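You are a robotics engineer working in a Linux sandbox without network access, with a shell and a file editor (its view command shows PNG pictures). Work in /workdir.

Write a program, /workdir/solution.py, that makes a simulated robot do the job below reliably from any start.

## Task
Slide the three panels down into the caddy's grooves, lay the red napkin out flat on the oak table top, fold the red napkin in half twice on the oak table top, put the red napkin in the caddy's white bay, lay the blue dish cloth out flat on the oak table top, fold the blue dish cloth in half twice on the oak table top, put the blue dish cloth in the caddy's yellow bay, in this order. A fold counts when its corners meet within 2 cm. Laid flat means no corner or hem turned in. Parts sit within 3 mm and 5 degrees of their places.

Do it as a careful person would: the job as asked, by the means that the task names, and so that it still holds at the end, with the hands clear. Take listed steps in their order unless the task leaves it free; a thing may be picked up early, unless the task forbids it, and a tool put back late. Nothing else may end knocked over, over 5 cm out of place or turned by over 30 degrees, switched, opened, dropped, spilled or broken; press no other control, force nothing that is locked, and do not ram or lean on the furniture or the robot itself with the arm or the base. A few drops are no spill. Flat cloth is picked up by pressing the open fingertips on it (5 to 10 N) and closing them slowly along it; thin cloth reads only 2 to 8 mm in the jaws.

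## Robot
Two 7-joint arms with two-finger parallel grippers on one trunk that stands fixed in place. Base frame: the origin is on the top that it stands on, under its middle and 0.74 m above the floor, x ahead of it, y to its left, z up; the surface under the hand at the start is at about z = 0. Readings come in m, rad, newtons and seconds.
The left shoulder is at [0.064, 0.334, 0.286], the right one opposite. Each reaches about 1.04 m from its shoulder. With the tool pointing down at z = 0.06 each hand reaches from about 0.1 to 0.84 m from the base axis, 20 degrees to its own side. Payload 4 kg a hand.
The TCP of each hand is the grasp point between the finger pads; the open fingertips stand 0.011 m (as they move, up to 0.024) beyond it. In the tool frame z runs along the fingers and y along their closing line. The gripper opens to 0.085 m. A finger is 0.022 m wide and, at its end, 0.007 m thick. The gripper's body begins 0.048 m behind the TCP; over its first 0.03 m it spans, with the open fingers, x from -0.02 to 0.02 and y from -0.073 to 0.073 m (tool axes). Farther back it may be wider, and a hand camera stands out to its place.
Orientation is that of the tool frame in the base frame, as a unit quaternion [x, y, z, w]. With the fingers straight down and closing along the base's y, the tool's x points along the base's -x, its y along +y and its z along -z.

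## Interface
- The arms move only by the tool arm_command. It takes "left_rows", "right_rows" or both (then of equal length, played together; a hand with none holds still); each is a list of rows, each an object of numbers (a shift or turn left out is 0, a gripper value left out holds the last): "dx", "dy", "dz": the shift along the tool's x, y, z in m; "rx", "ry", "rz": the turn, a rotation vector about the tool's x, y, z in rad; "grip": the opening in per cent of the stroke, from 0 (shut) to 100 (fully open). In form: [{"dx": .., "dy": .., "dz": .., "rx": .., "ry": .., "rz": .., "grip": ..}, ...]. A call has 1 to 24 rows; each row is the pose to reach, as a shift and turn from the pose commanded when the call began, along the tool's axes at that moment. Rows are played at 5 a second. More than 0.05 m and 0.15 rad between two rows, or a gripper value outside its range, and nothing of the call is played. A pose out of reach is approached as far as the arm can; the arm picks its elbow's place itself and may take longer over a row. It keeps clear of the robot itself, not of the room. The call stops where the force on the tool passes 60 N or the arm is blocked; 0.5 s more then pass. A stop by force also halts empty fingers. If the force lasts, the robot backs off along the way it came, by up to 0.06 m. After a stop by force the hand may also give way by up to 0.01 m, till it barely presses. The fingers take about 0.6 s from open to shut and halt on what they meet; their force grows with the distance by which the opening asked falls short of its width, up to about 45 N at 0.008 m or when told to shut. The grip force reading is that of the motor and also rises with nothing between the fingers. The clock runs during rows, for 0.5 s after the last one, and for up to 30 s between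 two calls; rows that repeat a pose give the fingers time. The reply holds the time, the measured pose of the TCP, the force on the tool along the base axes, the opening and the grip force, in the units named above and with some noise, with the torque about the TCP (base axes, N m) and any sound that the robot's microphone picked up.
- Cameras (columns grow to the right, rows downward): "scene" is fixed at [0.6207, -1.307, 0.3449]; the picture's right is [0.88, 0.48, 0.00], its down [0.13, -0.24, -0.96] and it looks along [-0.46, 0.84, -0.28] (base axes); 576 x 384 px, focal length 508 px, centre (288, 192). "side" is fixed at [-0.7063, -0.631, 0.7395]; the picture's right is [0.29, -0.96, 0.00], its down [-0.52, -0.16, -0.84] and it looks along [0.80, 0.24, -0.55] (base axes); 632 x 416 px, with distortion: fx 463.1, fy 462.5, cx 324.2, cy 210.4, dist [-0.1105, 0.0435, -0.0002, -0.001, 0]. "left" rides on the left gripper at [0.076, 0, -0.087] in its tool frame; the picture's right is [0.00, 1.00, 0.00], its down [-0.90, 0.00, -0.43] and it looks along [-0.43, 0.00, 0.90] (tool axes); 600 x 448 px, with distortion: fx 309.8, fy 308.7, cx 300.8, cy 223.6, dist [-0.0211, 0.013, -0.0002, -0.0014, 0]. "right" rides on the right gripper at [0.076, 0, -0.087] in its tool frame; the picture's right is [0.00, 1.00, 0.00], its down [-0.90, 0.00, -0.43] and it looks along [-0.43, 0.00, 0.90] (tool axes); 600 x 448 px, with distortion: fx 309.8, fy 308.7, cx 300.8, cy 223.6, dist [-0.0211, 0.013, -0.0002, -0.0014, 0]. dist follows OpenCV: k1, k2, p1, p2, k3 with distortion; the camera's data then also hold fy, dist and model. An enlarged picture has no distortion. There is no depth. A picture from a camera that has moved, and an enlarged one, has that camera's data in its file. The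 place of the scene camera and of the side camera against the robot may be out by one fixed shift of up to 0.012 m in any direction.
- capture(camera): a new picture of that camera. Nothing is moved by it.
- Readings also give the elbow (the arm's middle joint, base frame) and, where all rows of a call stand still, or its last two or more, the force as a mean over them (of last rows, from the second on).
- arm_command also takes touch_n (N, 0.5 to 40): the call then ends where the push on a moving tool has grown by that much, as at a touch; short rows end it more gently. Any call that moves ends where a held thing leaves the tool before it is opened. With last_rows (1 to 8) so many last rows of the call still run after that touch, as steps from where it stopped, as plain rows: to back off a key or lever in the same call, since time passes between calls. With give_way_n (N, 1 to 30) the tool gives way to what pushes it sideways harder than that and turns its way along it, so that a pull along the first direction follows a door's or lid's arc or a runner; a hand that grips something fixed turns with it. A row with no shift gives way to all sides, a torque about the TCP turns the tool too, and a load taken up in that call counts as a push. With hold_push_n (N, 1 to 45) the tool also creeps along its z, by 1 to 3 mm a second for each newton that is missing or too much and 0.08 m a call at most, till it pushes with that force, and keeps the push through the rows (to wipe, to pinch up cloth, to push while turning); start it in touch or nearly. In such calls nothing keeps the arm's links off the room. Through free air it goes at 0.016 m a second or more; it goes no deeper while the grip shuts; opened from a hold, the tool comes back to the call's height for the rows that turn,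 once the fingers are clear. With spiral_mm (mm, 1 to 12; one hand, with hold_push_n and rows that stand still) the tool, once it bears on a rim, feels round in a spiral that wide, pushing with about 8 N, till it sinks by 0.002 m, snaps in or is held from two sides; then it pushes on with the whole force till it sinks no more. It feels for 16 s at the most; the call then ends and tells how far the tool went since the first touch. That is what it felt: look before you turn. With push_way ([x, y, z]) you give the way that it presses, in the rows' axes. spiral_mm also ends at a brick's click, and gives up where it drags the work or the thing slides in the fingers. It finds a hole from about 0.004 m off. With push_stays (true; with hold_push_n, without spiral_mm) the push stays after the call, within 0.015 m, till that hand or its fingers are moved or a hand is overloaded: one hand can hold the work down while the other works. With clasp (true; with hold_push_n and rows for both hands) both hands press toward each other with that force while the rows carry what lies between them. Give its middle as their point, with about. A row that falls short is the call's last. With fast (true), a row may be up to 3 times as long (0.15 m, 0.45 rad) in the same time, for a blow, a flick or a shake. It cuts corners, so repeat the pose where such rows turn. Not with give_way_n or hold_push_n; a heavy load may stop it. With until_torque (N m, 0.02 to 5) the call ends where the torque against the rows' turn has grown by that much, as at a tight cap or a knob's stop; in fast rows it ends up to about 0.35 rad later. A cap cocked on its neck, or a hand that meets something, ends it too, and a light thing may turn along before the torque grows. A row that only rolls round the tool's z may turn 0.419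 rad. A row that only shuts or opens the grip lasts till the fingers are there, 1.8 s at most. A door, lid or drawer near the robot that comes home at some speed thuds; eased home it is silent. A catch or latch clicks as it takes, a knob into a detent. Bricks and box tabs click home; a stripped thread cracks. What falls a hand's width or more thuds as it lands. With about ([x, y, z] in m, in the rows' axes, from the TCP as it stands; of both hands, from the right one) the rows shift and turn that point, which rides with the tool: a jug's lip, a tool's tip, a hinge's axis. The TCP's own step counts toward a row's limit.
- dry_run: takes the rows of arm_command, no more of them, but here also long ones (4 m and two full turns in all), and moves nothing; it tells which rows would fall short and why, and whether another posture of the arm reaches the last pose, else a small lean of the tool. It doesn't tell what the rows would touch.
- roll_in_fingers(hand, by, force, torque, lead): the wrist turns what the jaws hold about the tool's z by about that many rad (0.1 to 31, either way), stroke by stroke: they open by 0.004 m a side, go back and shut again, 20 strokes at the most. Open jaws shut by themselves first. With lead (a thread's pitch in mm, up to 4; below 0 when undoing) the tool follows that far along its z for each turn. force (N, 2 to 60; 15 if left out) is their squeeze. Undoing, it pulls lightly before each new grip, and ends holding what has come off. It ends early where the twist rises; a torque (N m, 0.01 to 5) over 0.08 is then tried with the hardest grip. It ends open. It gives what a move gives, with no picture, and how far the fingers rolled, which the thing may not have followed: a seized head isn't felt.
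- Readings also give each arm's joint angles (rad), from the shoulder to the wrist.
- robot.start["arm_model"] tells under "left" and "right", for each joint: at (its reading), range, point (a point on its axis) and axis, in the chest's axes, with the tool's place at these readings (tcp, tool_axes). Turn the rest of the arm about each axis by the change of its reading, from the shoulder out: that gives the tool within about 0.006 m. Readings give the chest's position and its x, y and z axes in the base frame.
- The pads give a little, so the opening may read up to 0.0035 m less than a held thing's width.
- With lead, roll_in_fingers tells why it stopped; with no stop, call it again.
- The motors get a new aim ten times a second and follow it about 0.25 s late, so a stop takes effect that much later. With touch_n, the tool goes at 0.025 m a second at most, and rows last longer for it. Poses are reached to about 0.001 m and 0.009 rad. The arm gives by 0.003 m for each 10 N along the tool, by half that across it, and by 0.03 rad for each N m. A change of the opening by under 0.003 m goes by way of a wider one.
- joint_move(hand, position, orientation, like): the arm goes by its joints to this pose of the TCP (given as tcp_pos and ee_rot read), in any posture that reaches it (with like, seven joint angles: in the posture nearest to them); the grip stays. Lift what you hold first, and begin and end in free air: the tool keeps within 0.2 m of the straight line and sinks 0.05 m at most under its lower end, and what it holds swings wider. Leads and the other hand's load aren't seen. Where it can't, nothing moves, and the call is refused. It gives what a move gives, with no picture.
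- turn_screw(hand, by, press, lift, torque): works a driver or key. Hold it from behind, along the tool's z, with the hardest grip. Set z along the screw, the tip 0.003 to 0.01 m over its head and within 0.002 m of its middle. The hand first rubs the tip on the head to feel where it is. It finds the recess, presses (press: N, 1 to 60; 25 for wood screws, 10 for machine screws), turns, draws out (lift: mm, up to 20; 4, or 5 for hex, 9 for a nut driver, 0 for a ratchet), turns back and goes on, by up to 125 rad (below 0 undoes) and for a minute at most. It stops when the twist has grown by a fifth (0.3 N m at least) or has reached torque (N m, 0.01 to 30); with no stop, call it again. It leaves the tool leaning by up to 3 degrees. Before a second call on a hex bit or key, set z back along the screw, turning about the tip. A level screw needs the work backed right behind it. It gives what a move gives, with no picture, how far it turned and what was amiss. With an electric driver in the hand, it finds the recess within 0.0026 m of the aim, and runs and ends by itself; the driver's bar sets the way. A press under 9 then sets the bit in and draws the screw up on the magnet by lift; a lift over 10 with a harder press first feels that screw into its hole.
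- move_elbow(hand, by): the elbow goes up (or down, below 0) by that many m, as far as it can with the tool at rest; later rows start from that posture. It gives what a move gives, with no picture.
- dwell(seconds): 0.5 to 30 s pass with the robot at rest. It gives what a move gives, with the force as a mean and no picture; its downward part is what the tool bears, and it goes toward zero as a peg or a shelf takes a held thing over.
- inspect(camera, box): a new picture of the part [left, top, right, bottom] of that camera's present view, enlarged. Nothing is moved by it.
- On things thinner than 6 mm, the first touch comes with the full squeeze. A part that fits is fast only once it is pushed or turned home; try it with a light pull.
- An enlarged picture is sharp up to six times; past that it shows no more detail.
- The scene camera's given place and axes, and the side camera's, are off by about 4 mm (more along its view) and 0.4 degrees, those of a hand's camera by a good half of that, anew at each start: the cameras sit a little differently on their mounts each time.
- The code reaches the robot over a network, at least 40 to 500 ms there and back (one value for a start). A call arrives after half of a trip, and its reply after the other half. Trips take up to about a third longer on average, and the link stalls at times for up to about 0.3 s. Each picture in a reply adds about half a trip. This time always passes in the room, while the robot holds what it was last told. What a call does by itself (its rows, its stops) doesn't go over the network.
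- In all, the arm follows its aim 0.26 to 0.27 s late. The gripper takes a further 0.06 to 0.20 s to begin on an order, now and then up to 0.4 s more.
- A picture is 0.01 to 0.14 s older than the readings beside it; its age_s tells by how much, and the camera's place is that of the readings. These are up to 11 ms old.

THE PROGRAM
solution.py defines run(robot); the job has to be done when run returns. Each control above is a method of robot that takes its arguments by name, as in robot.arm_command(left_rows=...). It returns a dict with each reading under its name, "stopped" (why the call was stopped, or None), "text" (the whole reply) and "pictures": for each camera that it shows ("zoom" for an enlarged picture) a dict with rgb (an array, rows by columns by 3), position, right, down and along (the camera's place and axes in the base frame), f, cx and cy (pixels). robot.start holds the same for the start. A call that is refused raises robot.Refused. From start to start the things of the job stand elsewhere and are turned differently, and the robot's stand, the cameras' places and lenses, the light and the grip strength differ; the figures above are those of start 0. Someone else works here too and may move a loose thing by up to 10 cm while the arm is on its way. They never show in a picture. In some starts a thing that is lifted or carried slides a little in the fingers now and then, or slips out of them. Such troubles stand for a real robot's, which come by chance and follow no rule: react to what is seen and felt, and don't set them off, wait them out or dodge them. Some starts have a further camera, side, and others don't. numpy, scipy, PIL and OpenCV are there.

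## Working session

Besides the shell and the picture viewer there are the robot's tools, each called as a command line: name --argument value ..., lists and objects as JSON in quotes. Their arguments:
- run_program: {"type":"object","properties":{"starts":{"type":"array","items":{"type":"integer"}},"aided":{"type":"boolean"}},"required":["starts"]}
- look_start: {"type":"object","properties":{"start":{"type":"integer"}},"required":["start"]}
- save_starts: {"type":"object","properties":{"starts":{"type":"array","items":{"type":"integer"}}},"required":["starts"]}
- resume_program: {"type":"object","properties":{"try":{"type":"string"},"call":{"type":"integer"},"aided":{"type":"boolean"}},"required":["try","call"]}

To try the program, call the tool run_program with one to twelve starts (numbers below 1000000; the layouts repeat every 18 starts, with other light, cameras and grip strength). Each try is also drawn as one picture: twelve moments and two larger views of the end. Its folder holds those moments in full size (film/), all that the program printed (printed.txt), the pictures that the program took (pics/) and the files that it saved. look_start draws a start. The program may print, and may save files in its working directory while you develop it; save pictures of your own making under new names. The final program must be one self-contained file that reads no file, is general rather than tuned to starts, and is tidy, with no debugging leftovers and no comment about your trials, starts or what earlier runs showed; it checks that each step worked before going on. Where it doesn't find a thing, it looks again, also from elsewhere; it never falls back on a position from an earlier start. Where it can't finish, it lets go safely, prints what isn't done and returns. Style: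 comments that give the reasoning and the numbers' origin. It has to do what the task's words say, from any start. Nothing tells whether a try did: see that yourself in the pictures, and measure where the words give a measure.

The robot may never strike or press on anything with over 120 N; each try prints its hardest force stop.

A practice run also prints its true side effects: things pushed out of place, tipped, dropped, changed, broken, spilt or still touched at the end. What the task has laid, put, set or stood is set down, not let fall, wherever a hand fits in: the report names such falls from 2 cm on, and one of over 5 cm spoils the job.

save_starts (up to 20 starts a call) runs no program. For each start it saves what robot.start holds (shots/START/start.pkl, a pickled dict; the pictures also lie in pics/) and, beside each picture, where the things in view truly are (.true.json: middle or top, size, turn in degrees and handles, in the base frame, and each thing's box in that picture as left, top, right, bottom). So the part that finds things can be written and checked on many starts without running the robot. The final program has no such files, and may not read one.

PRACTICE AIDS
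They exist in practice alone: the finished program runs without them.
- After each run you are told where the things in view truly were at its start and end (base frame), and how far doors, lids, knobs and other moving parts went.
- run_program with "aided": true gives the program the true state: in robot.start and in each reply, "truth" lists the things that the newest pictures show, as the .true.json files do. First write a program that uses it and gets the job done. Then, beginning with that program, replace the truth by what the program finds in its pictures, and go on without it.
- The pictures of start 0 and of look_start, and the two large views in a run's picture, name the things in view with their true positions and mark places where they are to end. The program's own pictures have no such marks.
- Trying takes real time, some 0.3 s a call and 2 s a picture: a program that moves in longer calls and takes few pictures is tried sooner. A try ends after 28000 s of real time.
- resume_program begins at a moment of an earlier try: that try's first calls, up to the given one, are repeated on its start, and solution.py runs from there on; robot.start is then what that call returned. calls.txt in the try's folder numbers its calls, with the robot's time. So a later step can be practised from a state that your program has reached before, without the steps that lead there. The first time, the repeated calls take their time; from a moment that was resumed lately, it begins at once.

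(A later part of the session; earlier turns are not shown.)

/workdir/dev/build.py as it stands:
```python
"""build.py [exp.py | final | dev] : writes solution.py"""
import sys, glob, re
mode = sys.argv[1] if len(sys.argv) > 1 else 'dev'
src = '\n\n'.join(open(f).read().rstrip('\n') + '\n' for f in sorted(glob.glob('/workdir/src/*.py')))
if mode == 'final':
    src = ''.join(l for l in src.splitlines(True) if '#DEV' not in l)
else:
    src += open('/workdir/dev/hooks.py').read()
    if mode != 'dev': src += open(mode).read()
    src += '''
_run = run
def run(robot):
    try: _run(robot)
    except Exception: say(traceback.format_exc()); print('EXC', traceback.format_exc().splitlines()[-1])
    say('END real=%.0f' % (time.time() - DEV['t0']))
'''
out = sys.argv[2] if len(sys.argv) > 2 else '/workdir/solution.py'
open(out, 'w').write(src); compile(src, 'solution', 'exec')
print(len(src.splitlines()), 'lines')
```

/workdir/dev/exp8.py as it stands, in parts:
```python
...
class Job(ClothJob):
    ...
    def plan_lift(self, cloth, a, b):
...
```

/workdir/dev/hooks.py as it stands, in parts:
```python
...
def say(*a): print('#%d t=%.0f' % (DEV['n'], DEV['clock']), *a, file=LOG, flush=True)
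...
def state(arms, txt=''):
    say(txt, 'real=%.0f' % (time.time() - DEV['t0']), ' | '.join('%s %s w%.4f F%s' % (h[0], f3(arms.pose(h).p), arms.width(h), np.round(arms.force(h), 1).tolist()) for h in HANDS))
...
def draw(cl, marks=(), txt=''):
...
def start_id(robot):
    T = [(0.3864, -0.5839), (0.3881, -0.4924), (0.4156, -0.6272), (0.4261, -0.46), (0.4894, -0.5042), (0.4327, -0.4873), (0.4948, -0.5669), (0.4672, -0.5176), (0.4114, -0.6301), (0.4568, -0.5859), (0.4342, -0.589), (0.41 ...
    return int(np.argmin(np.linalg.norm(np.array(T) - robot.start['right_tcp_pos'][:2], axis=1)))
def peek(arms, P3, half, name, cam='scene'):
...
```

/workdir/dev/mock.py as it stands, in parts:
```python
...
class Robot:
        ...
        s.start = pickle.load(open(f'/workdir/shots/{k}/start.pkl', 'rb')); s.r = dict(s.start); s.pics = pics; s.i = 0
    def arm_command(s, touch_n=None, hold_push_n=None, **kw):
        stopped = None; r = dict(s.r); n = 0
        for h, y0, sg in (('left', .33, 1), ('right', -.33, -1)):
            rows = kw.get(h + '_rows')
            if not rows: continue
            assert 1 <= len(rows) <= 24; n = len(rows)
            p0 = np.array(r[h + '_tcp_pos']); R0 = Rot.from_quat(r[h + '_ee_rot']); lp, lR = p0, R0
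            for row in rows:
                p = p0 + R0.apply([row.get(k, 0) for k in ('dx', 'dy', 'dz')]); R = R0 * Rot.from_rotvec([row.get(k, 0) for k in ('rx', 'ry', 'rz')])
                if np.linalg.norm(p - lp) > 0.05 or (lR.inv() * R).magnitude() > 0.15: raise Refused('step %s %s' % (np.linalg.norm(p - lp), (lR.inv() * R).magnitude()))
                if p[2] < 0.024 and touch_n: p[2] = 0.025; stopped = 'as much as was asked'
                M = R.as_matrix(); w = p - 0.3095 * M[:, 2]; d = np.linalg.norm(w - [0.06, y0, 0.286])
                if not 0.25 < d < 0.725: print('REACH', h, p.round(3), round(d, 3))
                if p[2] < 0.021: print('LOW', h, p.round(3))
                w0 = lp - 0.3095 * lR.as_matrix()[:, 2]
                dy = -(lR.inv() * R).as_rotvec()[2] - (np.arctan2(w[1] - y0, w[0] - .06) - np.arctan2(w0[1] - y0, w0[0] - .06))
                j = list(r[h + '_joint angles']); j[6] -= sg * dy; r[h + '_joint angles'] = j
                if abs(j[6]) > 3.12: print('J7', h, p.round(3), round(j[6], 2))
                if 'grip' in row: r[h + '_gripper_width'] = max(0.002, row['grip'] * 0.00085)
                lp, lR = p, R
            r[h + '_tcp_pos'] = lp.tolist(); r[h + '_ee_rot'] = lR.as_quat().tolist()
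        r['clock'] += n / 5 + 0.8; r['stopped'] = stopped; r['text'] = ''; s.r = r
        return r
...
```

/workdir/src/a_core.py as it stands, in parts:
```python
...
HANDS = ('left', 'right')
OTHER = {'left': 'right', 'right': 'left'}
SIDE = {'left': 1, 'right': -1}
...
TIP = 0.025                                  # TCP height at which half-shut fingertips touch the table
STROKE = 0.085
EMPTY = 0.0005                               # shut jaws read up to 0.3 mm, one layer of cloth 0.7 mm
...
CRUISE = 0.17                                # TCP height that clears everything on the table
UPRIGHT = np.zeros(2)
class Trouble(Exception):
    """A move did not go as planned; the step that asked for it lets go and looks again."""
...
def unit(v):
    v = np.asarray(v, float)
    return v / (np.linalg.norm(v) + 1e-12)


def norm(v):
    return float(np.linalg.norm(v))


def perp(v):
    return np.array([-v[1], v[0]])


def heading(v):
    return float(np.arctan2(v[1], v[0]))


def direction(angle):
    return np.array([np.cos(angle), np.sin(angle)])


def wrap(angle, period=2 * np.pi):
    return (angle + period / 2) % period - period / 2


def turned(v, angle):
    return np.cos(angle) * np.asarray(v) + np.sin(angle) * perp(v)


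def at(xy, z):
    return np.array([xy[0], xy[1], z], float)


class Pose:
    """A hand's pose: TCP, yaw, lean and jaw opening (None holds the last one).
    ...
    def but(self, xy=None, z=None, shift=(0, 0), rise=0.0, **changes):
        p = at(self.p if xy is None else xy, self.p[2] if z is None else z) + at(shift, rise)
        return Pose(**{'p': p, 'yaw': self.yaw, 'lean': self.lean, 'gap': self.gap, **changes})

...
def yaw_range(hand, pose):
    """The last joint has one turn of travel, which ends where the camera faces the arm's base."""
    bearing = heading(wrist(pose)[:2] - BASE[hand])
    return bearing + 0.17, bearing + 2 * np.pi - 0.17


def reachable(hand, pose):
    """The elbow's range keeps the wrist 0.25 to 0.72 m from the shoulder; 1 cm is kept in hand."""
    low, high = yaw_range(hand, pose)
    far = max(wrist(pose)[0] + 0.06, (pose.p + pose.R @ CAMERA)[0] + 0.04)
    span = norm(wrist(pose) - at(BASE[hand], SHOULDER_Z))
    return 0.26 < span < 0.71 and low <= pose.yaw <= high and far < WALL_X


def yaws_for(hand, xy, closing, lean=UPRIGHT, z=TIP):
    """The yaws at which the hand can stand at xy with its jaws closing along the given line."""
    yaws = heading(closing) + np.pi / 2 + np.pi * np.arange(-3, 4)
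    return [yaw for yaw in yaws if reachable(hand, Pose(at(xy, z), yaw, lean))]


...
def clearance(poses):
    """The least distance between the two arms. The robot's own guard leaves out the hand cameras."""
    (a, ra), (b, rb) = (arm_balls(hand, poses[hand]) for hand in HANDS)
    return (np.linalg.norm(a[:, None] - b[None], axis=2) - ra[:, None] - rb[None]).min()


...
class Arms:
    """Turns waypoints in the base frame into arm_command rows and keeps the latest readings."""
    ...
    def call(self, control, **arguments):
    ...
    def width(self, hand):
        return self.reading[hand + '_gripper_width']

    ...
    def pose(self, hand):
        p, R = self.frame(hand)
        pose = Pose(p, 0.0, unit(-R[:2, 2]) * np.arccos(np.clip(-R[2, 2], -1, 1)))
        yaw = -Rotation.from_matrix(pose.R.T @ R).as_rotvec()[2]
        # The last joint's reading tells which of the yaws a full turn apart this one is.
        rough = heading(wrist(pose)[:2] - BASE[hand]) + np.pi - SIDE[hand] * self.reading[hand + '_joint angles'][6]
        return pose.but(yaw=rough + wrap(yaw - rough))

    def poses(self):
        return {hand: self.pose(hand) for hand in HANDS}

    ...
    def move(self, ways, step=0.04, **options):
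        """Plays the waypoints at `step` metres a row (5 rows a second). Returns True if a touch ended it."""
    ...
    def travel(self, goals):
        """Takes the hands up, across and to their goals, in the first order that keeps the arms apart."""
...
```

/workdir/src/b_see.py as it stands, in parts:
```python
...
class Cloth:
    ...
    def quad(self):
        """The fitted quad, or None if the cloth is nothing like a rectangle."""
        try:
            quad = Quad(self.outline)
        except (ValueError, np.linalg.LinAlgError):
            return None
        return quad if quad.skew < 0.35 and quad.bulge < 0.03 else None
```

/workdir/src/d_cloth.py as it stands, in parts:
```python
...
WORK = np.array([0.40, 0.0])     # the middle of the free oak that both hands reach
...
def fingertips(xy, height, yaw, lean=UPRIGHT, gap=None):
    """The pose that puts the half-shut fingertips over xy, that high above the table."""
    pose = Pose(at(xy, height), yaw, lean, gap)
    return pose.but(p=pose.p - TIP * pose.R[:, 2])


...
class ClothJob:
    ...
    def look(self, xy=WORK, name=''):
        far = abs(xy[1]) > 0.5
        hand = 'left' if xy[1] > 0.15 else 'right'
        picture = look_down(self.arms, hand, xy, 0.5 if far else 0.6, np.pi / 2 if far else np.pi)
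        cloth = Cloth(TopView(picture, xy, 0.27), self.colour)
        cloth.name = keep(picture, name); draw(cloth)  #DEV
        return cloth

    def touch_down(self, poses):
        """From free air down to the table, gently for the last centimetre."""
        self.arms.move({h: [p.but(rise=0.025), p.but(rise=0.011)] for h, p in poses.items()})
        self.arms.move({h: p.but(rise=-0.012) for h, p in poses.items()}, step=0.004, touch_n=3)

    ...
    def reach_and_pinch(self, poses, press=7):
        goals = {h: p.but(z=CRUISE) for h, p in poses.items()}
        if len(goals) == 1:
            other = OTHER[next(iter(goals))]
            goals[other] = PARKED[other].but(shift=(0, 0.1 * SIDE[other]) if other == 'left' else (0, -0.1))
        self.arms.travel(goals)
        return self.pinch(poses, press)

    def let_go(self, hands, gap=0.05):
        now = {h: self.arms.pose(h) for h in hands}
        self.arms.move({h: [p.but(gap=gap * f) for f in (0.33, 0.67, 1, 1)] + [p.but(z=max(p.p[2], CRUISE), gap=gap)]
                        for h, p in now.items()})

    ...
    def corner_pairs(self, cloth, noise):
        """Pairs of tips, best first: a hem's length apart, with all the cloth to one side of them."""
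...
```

View /workdir/dev/v/a.jpg

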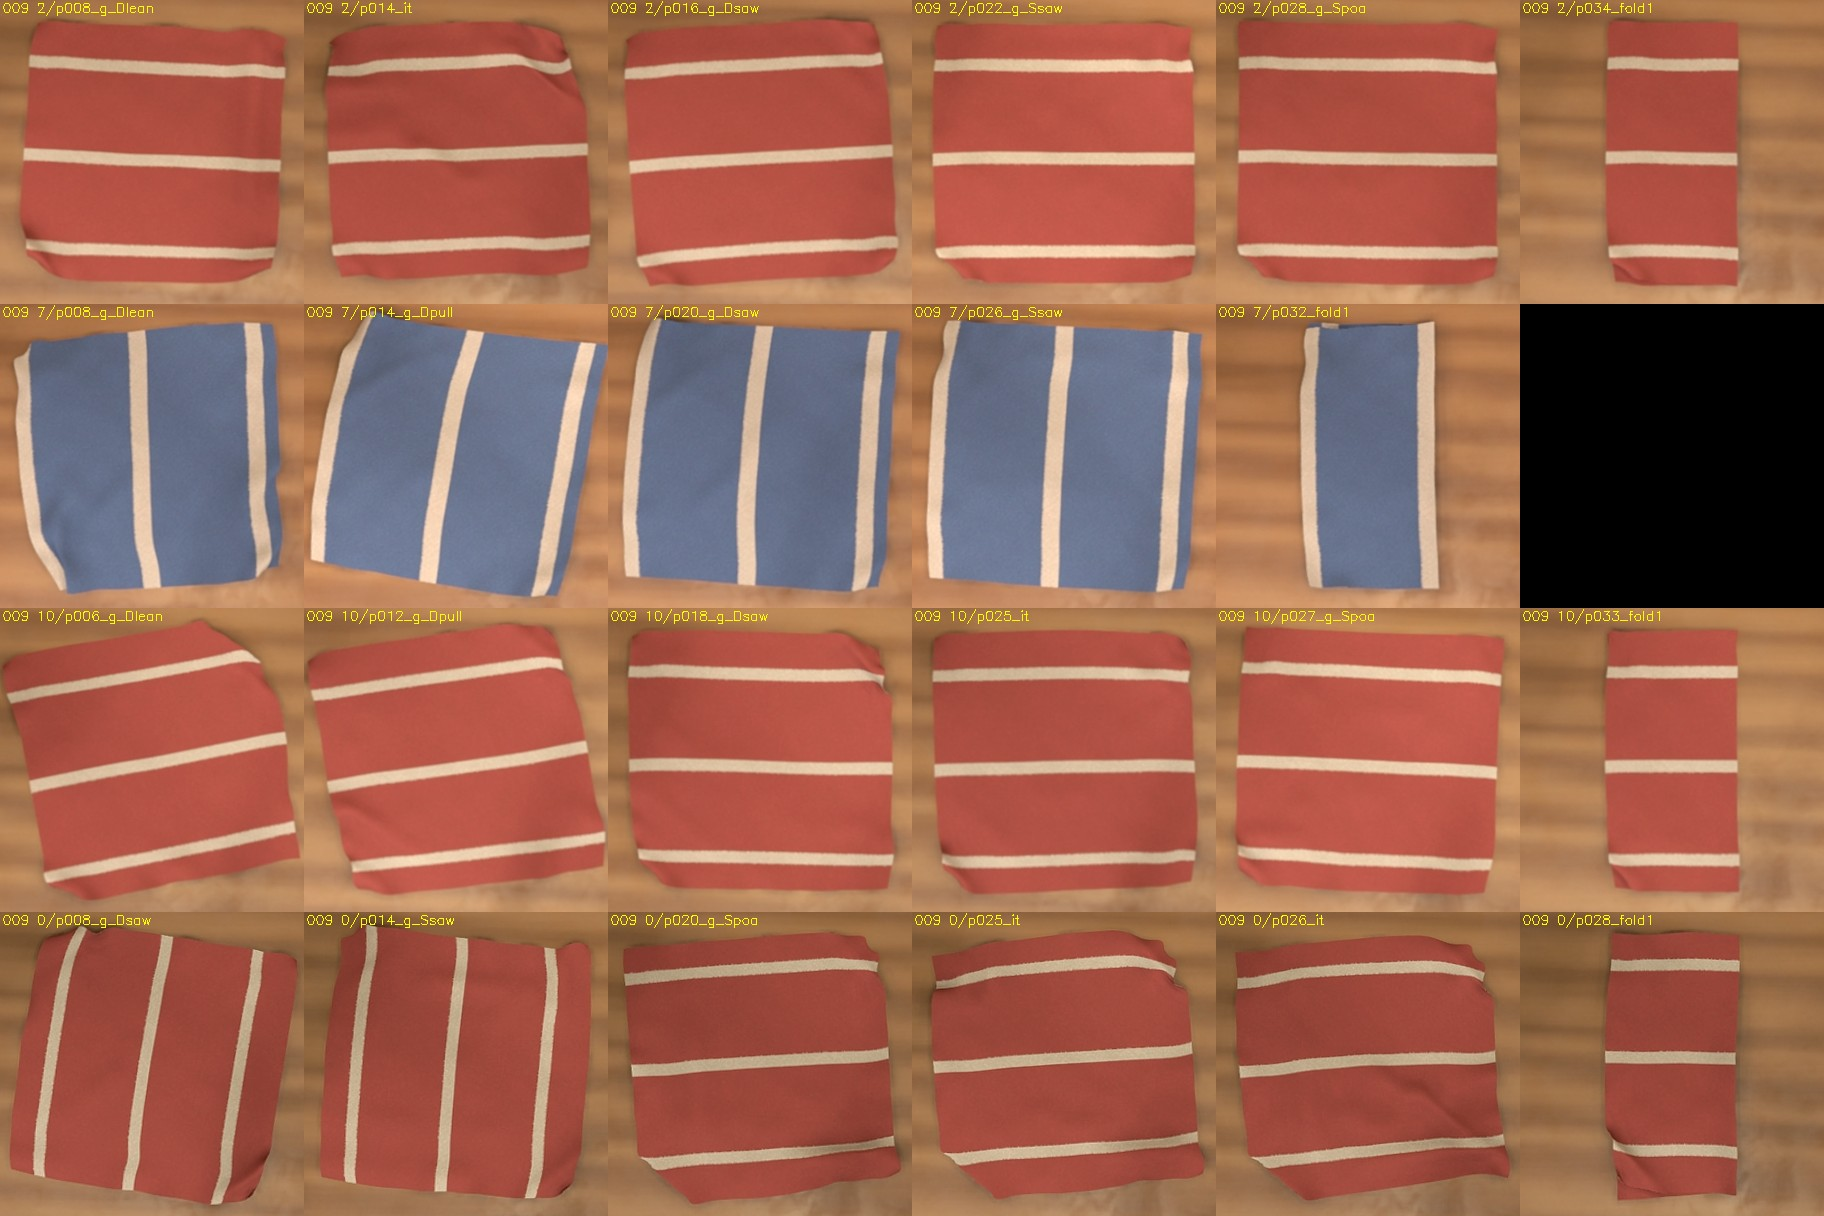

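```bash
cd /workdir
cat > dev/exp9.py <<'EOF'

def safely(job, f, *args):
    try: return f(*args)
    except Trouble as t:
        say('TROUBLE', t)
        a = job.arms; held = [h for h in HANDS if EMPTY < a.width(h) < 0.02]
        if held:
            c = np.mean([a.pose(h).p for h in held], 0)
            a.move({h: a.pose(h).but(z=min(a.pose(h).p[2], 0.04), shift=(WORK - c[:2]) * (c[2] > 0.1) * [1.3, 0]) for h in held}); job.let_go(held)

def local_missing(cl, q):
    out = []
    for i, c in enumerate(q.corners):
        N, O = [], []
        for e in (unit(q.edges[i]), -unit(q.edges[i - 1])):
            n = unit(q.inward[i] - (q.inward[i] @ e) * e); al, de = (cl.outline - c) @ e, (cl.outline - c) @ n
            m = (al > 0.03) & (al < 0.085) & (de < 0.03)
            if m.sum() < 10: return [0.05] * 4
            s, l = np.polyfit(al[m], de[m], 1); nn = unit(n - s * e); N.append(nn); O.append(nn @ (c + l * n))
        out.append(((cl.outline - np.linalg.solve(N, O)) @ q.inward[i]).min())
    return out

def report(cl, tag):
    q = cl.quad() if cl.area else None
    say('RESULT', tag, 'A%.0f' % (cl.area * 1e4), None if q is None else ' '.join('%.0f/%.0f' % (1000 * g, 1000 * l) for g, l in zip(q.missing, local_missing(cl, q))))

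class Job(ClothJob):
    flip = False; rot = 0.0; rel = 'poa'; fp = None
    def pinch(self, poses, press=7):
        n = 5
        if self.fp: press, gap, n = self.fp; poses = {h: p.but(gap=gap) for h, p in poses.items()}
        self.touch_down(poses)
        rows = {h + '_rows': [{'grip': 100 * p.gap / STROKE * f} for f in [1] + list(np.linspace(1, 0, n + 1)) + [0]] for h, p in poses.items()}
        self.arms.call('arm_command', **rows, hold_push_n=press); state(self.arms, 'pinched')
        return [h for h in poses if self.arms.width(h) > EMPTY]
    def lifting_rows(self, grips, way):
        middle, half = (grips['left'].p + grips['right'].p)[:2] / 2, (grips['left'].p - grips['right'].p)[:2] / 2
        turn = wrap(np.pi / 2 - heading(half)); drag = -way if self.flip else way
        start, count = WORK - drag * 0.18 * X, int(max(9, abs(turn) / 0.1 + 4)); ways = {}; twist = 0
        for hand, grip in grips.items():
            ranges = np.array([yaw_range(hand, Pose(at(WORK + (x, 0.12 * SIDE[hand]), 0), 0)) for x in (-0.18, 0.18)])
            want = grip.yaw + turn - self.flip * way * SIDE[hand] * self.rot
            yaw = np.clip(want, ranges[:, 0].max(), ranges[:, 1].min()); twist += abs(yaw - want); ways[hand] = []
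            for i in range(1, count + 1):
                done = max(0, (i - 3) / (count - 3))
                xy = middle + (start - middle) * i / count + SIDE[hand] * 0.96 * turned(half, turn * done)
                ways[hand].append(Pose(at(xy, TIP + 0.32 * min(1, i / 8)), grip.yaw + (yaw - grip.yaw) * done))
        return ways, abs(turn), twist
    def spread(self, cloth, noise=0.0):
        plan = next(filter(None, (self.plan_lift(cloth, a, b) for a, b in self.corner_pairs(cloth, noise)[:4])), None)
        if plan is None: return False
        _, grips, ways, way = plan; a = self.arms
        if self.flip: way = -way
        draw(cloth, [(g.p[:2], perp(direction(g.yaw)), g.gap) for g in grips.values()], 'flip%.0f' % np.degrees(self.rot) if self.flip else self.rel)
        if len(self.reach_and_pinch(grips)) < 2: raise Trouble('a pinch missed')
        a.move(ways, step=0.048)
        taut = a.move({h: ways[h][-1].but(xy=(ways[h][-1].p[0], WORK[1] + SIDE[h] * 0.17)) for h in HANDS}, step=0.004, touch_n=2)
        state(a, 'taut')
        if not taut: raise Trouble('slipped')
        now = a.poses(); half = (now['left'].p[1] - now['right'].p[1]) / 2 - 0.003
        F = lambda h, x, y, z, gap=None, lean=UPRIGHT: fingertips(WORK + (way * x, SIDE[h] * (half + y)), z, now[h].yaw, lean, gap)
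        both = lambda f, **kw: a.move({h: f(h) for h in HANDS}, **kw)
        out = np.array([0.707, 0.707]); w = grips['left'].gap; back = 0.008
        both(lambda h: [F(h, -0.18, 0, 0.285), F(h, 0.075, 0, 0.025), F(h, 0.105, 0, 0.02)] + ([F(h, 0.1, -0.005, 0.008)] if self.rel == 'poa' else [F(h, 0.115, 0, 0.006)]), step=0.03)
        self.let_go_at = [a.pose(h).p[:2] for h in HANDS]
        if self.rel == 'poa':
            both(lambda h: F(h, 0.098, -0.007, -0.012), step=0.004, touch_n=2); q = a.poses()
            S = lambda h, v, gap: q[h].but(shift=(way * v[0], SIDE[h] * v[1]), gap=gap)
            end = (w / 2 + 1.3 * back) * out + [0.012, 0.008]
            both(lambda h: [q[h]] + [S(h, out * w / 2 * i / 5, w * i / 5) for i in range(1, 6)] + [S(h, end, w)], step=0.01, hold_push_n=4)
            both(lambda h: a.pose(h).but(z=CRUISE))
        elif self.rel == 'plain': self.let_go(HANDS, 0.03)
        else:   # 'fwd': tip the loop outward while rising
            both(lambda h: [F(h, 0.115, 0, 0.006, 0.012), F(h, 0.115, 0, 0.006, 0.02), F(h, 0.135, 0.02, 0.025), F(h, 0.135, 0.02, 0.14)], step=0.02)
        return True
    def smooth(self, cloth, target, centre, force=2.5, tilt=0.0):
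        a = self.arms; u = unit(target - centre); start = target - 0.105 * u; end = target + 0.015 * u; pin = start - 0.17 * u; plans = []
        for hand in HANDS:
            other = OTHER[hand]
            for back in (tilt, tilt + 0.15, tilt + 0.3):
                lean = -back * u
                for yaw in yaws_for(hand, start, u, lean):
                    s, e = fingertips(start, 0, yaw, lean, 0), fingertips(end, 0, yaw, lean, 0)
                    if not reachable(hand, e): continue
                    for py in yaws_for(other, pin, u) + yaws_for(other, pin, perp(u)):
                        p = fingertips(pin, 0, py, gap=0); room = min(clearance({hand: x, other: p}) for x in (s, e))
                        if room > 0.015: plans.append((back + 20 * max(0, 0.05 - room) + 0.03 * (abs(yaw - a.pose(hand).yaw) + abs(py - a.pose(other).yaw)), hand, s, e, p))
        if not plans: raise Trouble('no sweep plan')
        _, hand, s, e, p = min(plans, key=lambda x: x[0]); other = OTHER[hand]
        a.travel({hand: s.but(z=0.06), other: p.but(z=0.06)}); self.touch_down({hand: s, other: p})
        a.move({other: [a.pose(other)] * 3}, hold_push_n=9, push_stays=True)
        q = a.pose(hand); a.move({hand: [q, q, e.but(z=q.p[2])]}, step=0.012, hold_push_n=force); state(a, 'swept')
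        a.move({h: a.pose(h).but(z=CRUISE) for h in HANDS}, step=0.045)

def run(robot):
    a = Arms(robot); k = start_id(robot); colour = 'red' if k % 4 != 3 else 'blue'; job = Job(a, colour)
    WORK[0] = 0.41
    if colour == 'blue': WORK[1] = -0.04
    for i in range(4):
        cl = job.look(np.array([0.37, 0.25] if colour == 'red' else [0.35, -0.8]), 'first')
        if not cl.area: break
        safely(job, job.drag_out, cl)
        if job.let_go_at: break
    cl = job.look(WORK, 'it'); n = k
    for cycle in range(2):
        job.flip = False; job.rel = ('poa', 'plain')[cycle]; best = 0; stuck = 0
        for i in range(7):
            if cl.area > 0.064 and cl.quad() is not None and (i or not cycle): break
            stuck = stuck + 1 if cl.area < best + 0.004 else 0; best = max(best, cl.area)
            if stuck >= 2 or safely(job, job.spread, cl, 0.03 * i) is False: safely(job, job.drag_out, cl); stuck = best = 0
            cl = job.look(WORK, 'it')
        report(cl, 'before')
        job.flip = True; job.rot, job.rel = [(1.57, 'plain'), (0.0, 'plain'), (1.57, 'fwd'), (0.8, 'fwd')][n % 4]; n += 1
        safely(job, job.spread, cl); cl = job.look(WORK, 'flip'); report(cl, 'flip%.0f%s' % (np.degrees(job.rot), job.rel))
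        for rnd in range(2):
            q = cl.quad()
            if q is None: break
            bad = [i for i in range(4) if q.missing[i] > 0.006]
            if not bad: break
            if rnd == 0:
                for i in bad[:2]: peek(a, at(q.corners[i] + 0.025 * q.inward[i], 0.003), 0.05, 'zc', 'right')
            tilt = (0.0, 0.3)[(k // 4 + rnd) % 2]
            for i in bad: safely(job, job.smooth, cl, q.corners[i], q.centre, 2.5, tilt)
            cl = job.look(WORK, 'sw%d' % rnd); report(cl, 'sweep tilt%.1f' % tilt)
    if cl.quad() is None: return
    safely(job, job.fold, cl, -Y, WORK); cl = job.look(WORK, 'fold1')
    if cl.quad() is None: return
    job.fp = [(3, 0.05, 6), (3, 0.065, 16), (6, 0.05, 16)][k % 3]; say('FP', job.fp)
    safely(job, job.fold, cl, X, WORK); cl = job.look(WORK, 'fold2')
EOF
python3 dev/build.py dev/exp9.py; R=runs/009_start0; sed -i 's/def arm_command(s, touch_n=None, hold_push_n=None, \*\*kw):/def arm_command(s, touch_n=None, hold_push_n=None, **kw):\n        if touch_n and s.r["left_tcp_pos"][2] > 0.2 and "left_rows" in kw: return dict(s.r, stopped="as much as was asked", text="")/' dev/mock.py; python3 dev/mock.py 0 $R/p001* $R/p006* $R/p020* $R/p026* $R/p020* $R/p020* $R/p020* $R/p020* $R/p020* $R/p020* $R/p028* 2>&1 | cut -c1-120 | tail -50
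```

```text
828 lines
REACH left [ 0.523 -0.087  0.065] 0.732
#8 t=16 pinched real=1 l [0.353, 0.174, 0.025] w0.0020 F[0.6, 0.4, 0.4] | r [0.4, -0.48, 0.3] w0.0850 F[0.1, -0.4, 0.5]
#14 t=30 RESULT before A698 18/9 10/9 32/-0 -0/1
#18 t=42 pinched real=1 l [0.322, 0.136, 0.025] w0.0020 F[0.6, 0.4, 0.4] | r [0.31, -0.081, 0.025] w0.0020 F[0.1, -0.4, 
#20 t=47 taut real=1 l [0.23, 0.104, 0.345] w0.0020 F[0.6, 0.4, 0.4] | r [0.23, -0.104, 0.345] w0.0020 F[0.1, -0.4, 0.5]
#25 t=59 RESULT flip90plain A709 1/-2 19/5 3/1 39/5
#32 t=70 swept real=2 l [0.35, 0.039, 0.025] w0.0020 F[0.6, 0.4, 0.4] | r [0.569, -0.151, 0.025] w0.0020 F[0.1, -0.4, 0.
#38 t=83 swept real=2 l [0.249, 0.118, 0.025] w0.0020 F[0.6, 0.4, 0.4] | r [0.474, -0.064, 0.025] w0.0020 F[0.1, -0.4, 0
#42 t=88 RESULT sweep tilt0.0 A680 -6/-5 23/2 7/-3 41/4
#42 t=88 TROUBLE no sweep plan
#42 t=88 TROUBLE no sweep plan
#42 t=88 TROUBLE no sweep plan
#45 t=90 RESULT sweep tilt0.3 A709 1/-2 19/5 3/1 39/5
#49 t=100 pinched real=4 l [0.521, 0.112, 0.025] w0.0020 F[0.6, 0.4, 0.4] | r [0.531, -0.11, 0.025] w0.0020 F[0.1, -0.4,
#51 t=104 taut real=4 l [0.23, 0.107, 0.345] w0.0020 F[0.6, 0.4, 0.4] | r [0.23, -0.107, 0.345] w0.0020 F[0.1, -0.4, 0.5
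#56 t=116 RESULT before A709 1/-2 19/5 3/1 39/5
#60 t=127 pinched real=4 l [0.521, 0.112, 0.025] w0.0020 F[0.6, 0.4, 0.4] | r [0.531, -0.11, 0.025] w0.0020 F[0.1, -0.4,
#62 t=129 taut real=4 l [0.59, 0.107, 0.345] w0.0020 F[0.6, 0.4, 0.4] | r [0.59, -0.107, 0.345] w0.0020 F[0.1, -0.4, 0.5
#67 t=141 RESULT flip0plain A709 1/-2 19/5 3/1 39/5
#74 t=152 swept real=5 l [0.35, 0.039, 0.025] w0.0020 F[0.6, 0.4, 0.4] | r [0.569, -0.151, 0.025] w0.0020 F[0.1, -0.4, 0
#80 t=165 swept real=5 l [0.249, 0.118, 0.025] w0.0020 F[0.6, 0.4, 0.4] | r [0.474, -0.064, 0.025] w0.0020 F[0.1, -0.4, 
#84 t=170 RESULT sweep tilt0.0 A709 1/-2 19/5 3/1 39/5
#84 t=170 TROUBLE no sweep plan
#84 t=170 TROUBLE no sweep plan
#87 t=172 RESULT sweep tilt0.3 A709 1/-2 19/5 3/1 39/5
#92 t=185 pinched real=6 l [0.525, -0.003, 0.025] w0.0020 F[0.6, 0.4, 0.4] | r [0.3, -0.026, 0.025] w0.0020 F[0.1, -0.4,
#100 t=203 FP (3, 0.05, 6)
#104 t=212 pinched real=7 l [0.405, 0.098, 0.025] w0.0020 F[0.6, 0.4, 0.4] | r [0.42, -0.127, 0.025] w0.0020 F[0.1, -0.4
#111 t=226 END real=8
```

```bash
cd /workdir && python3 - <<'EOF'
s = open('dev/exp9.py').read()
s = s.replace("for back in (tilt, tilt + 0.15, tilt + 0.3):", "for back in {tilt, 0.0, 0.15, 0.3}:")
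s = s.replace("""for py in yaws_for(other, pin, u) + yaws_for(other, pin, perp(u)):
                        p = fingertips(pin, 0, py, gap=0);""", """for py, pl in [(y, l) for l in (UPRIGHT, -0.2 * u) for y in yaws_for(other, pin, u, l) + yaws_for(other, pin, perp(u), l)]:
                        p = fingertips(pin, 0, py, pl, gap=0);""")
s = s.replace("plans.append((back + 20", "plans.append((abs(back - tilt) + norm(pl) + 20")
s = s.replace("tilt = (0.0, 0.3)[", "tilt = (0.0, -0.3)[")
open('dev/exp9.py', 'w').write(s)
EOF
python3 dev/build.py dev/exp9.py; R=runs/009_start0; python3 dev/mock.py 0 $R/p001* $R/p006* $R/p020* $R/p026* $R/p020* $R/p020* $R/p020* $R/p020* $R/p020* $R/p020* $R/p028* 2>&1 | cut -c1-120 | grep -v -E "pinched|taut"
```

```text
828 lines
REACH left [ 0.523 -0.087  0.065] 0.732
#14 t=30 RESULT before A698 18/9 10/9 32/-0 -0/1
#25 t=59 RESULT flip90plain A709 1/-2 19/5 3/1 39/5
#32 t=70 swept real=2 l [0.347, 0.043, 0.025] w0.0020 F[0.6, 0.4, 0.4] | r [0.569, -0.151, 0.025] w0.0020 F[0.1, -0.4, 0
#38 t=83 swept real=2 l [0.249, 0.118, 0.025] w0.0020 F[0.6, 0.4, 0.4] | r [0.474, -0.064, 0.025] w0.0020 F[0.1, -0.4, 0
#42 t=88 RESULT sweep tilt0.0 A680 -6/-5 23/2 7/-3 41/4
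#47 t=99 swept real=3 l [0.35, 0.044, 0.025] w0.0020 F[0.6, 0.4, 0.4] | r [0.575, -0.148, 0.025] w0.0020 F[0.1, -0.4, 0.
#54 t=116 swept real=4 l [0.556, 0.145, 0.025] w0.0020 F[0.6, 0.4, 0.4] | r [0.366, -0.083, 0.025] w0.0020 F[0.1, -0.4, 
#61 t=133 swept real=5 l [0.258, 0.114, 0.025] w0.0020 F[0.6, 0.4, 0.4] | r [0.485, -0.067, 0.025] w0.0020 F[0.1, -0.4, 
#65 t=141 RESULT sweep tilt-0.3 A709 1/-2 19/5 3/1 39/5
#76 t=168 RESULT before A709 1/-2 19/5 3/1 39/5
#87 t=192 RESULT flip0plain A709 1/-2 19/5 3/1 39/5
#94 t=203 swept real=7 l [0.347, 0.043, 0.025] w0.0020 F[0.6, 0.4, 0.4] | r [0.569, -0.151, 0.025] w0.0020 F[0.1, -0.4, 
#100 t=217 swept real=7 l [0.249, 0.118, 0.025] w0.0020 F[0.6, 0.4, 0.4] | r [0.474, -0.064, 0.025] w0.0020 F[0.1, -0.4,
#104 t=222 RESULT sweep tilt0.0 A709 1/-2 19/5 3/1 39/5
#109 t=233 swept real=8 l [0.347, 0.043, 0.025] w0.0020 F[0.6, 0.4, 0.4] | r [0.569, -0.151, 0.025] w0.0020 F[0.1, -0.4,
#115 t=246 swept real=8 l [0.249, 0.118, 0.025] w0.0020 F[0.6, 0.4, 0.4] | r [0.474, -0.064, 0.025] w0.0020 F[0.1, -0.4,
#119 t=251 RESULT sweep tilt-0.3 A709 1/-2 19/5 3/1 39/5
#132 t=281 FP (3, 0.05, 6)
#143 t=304 END real=10
```

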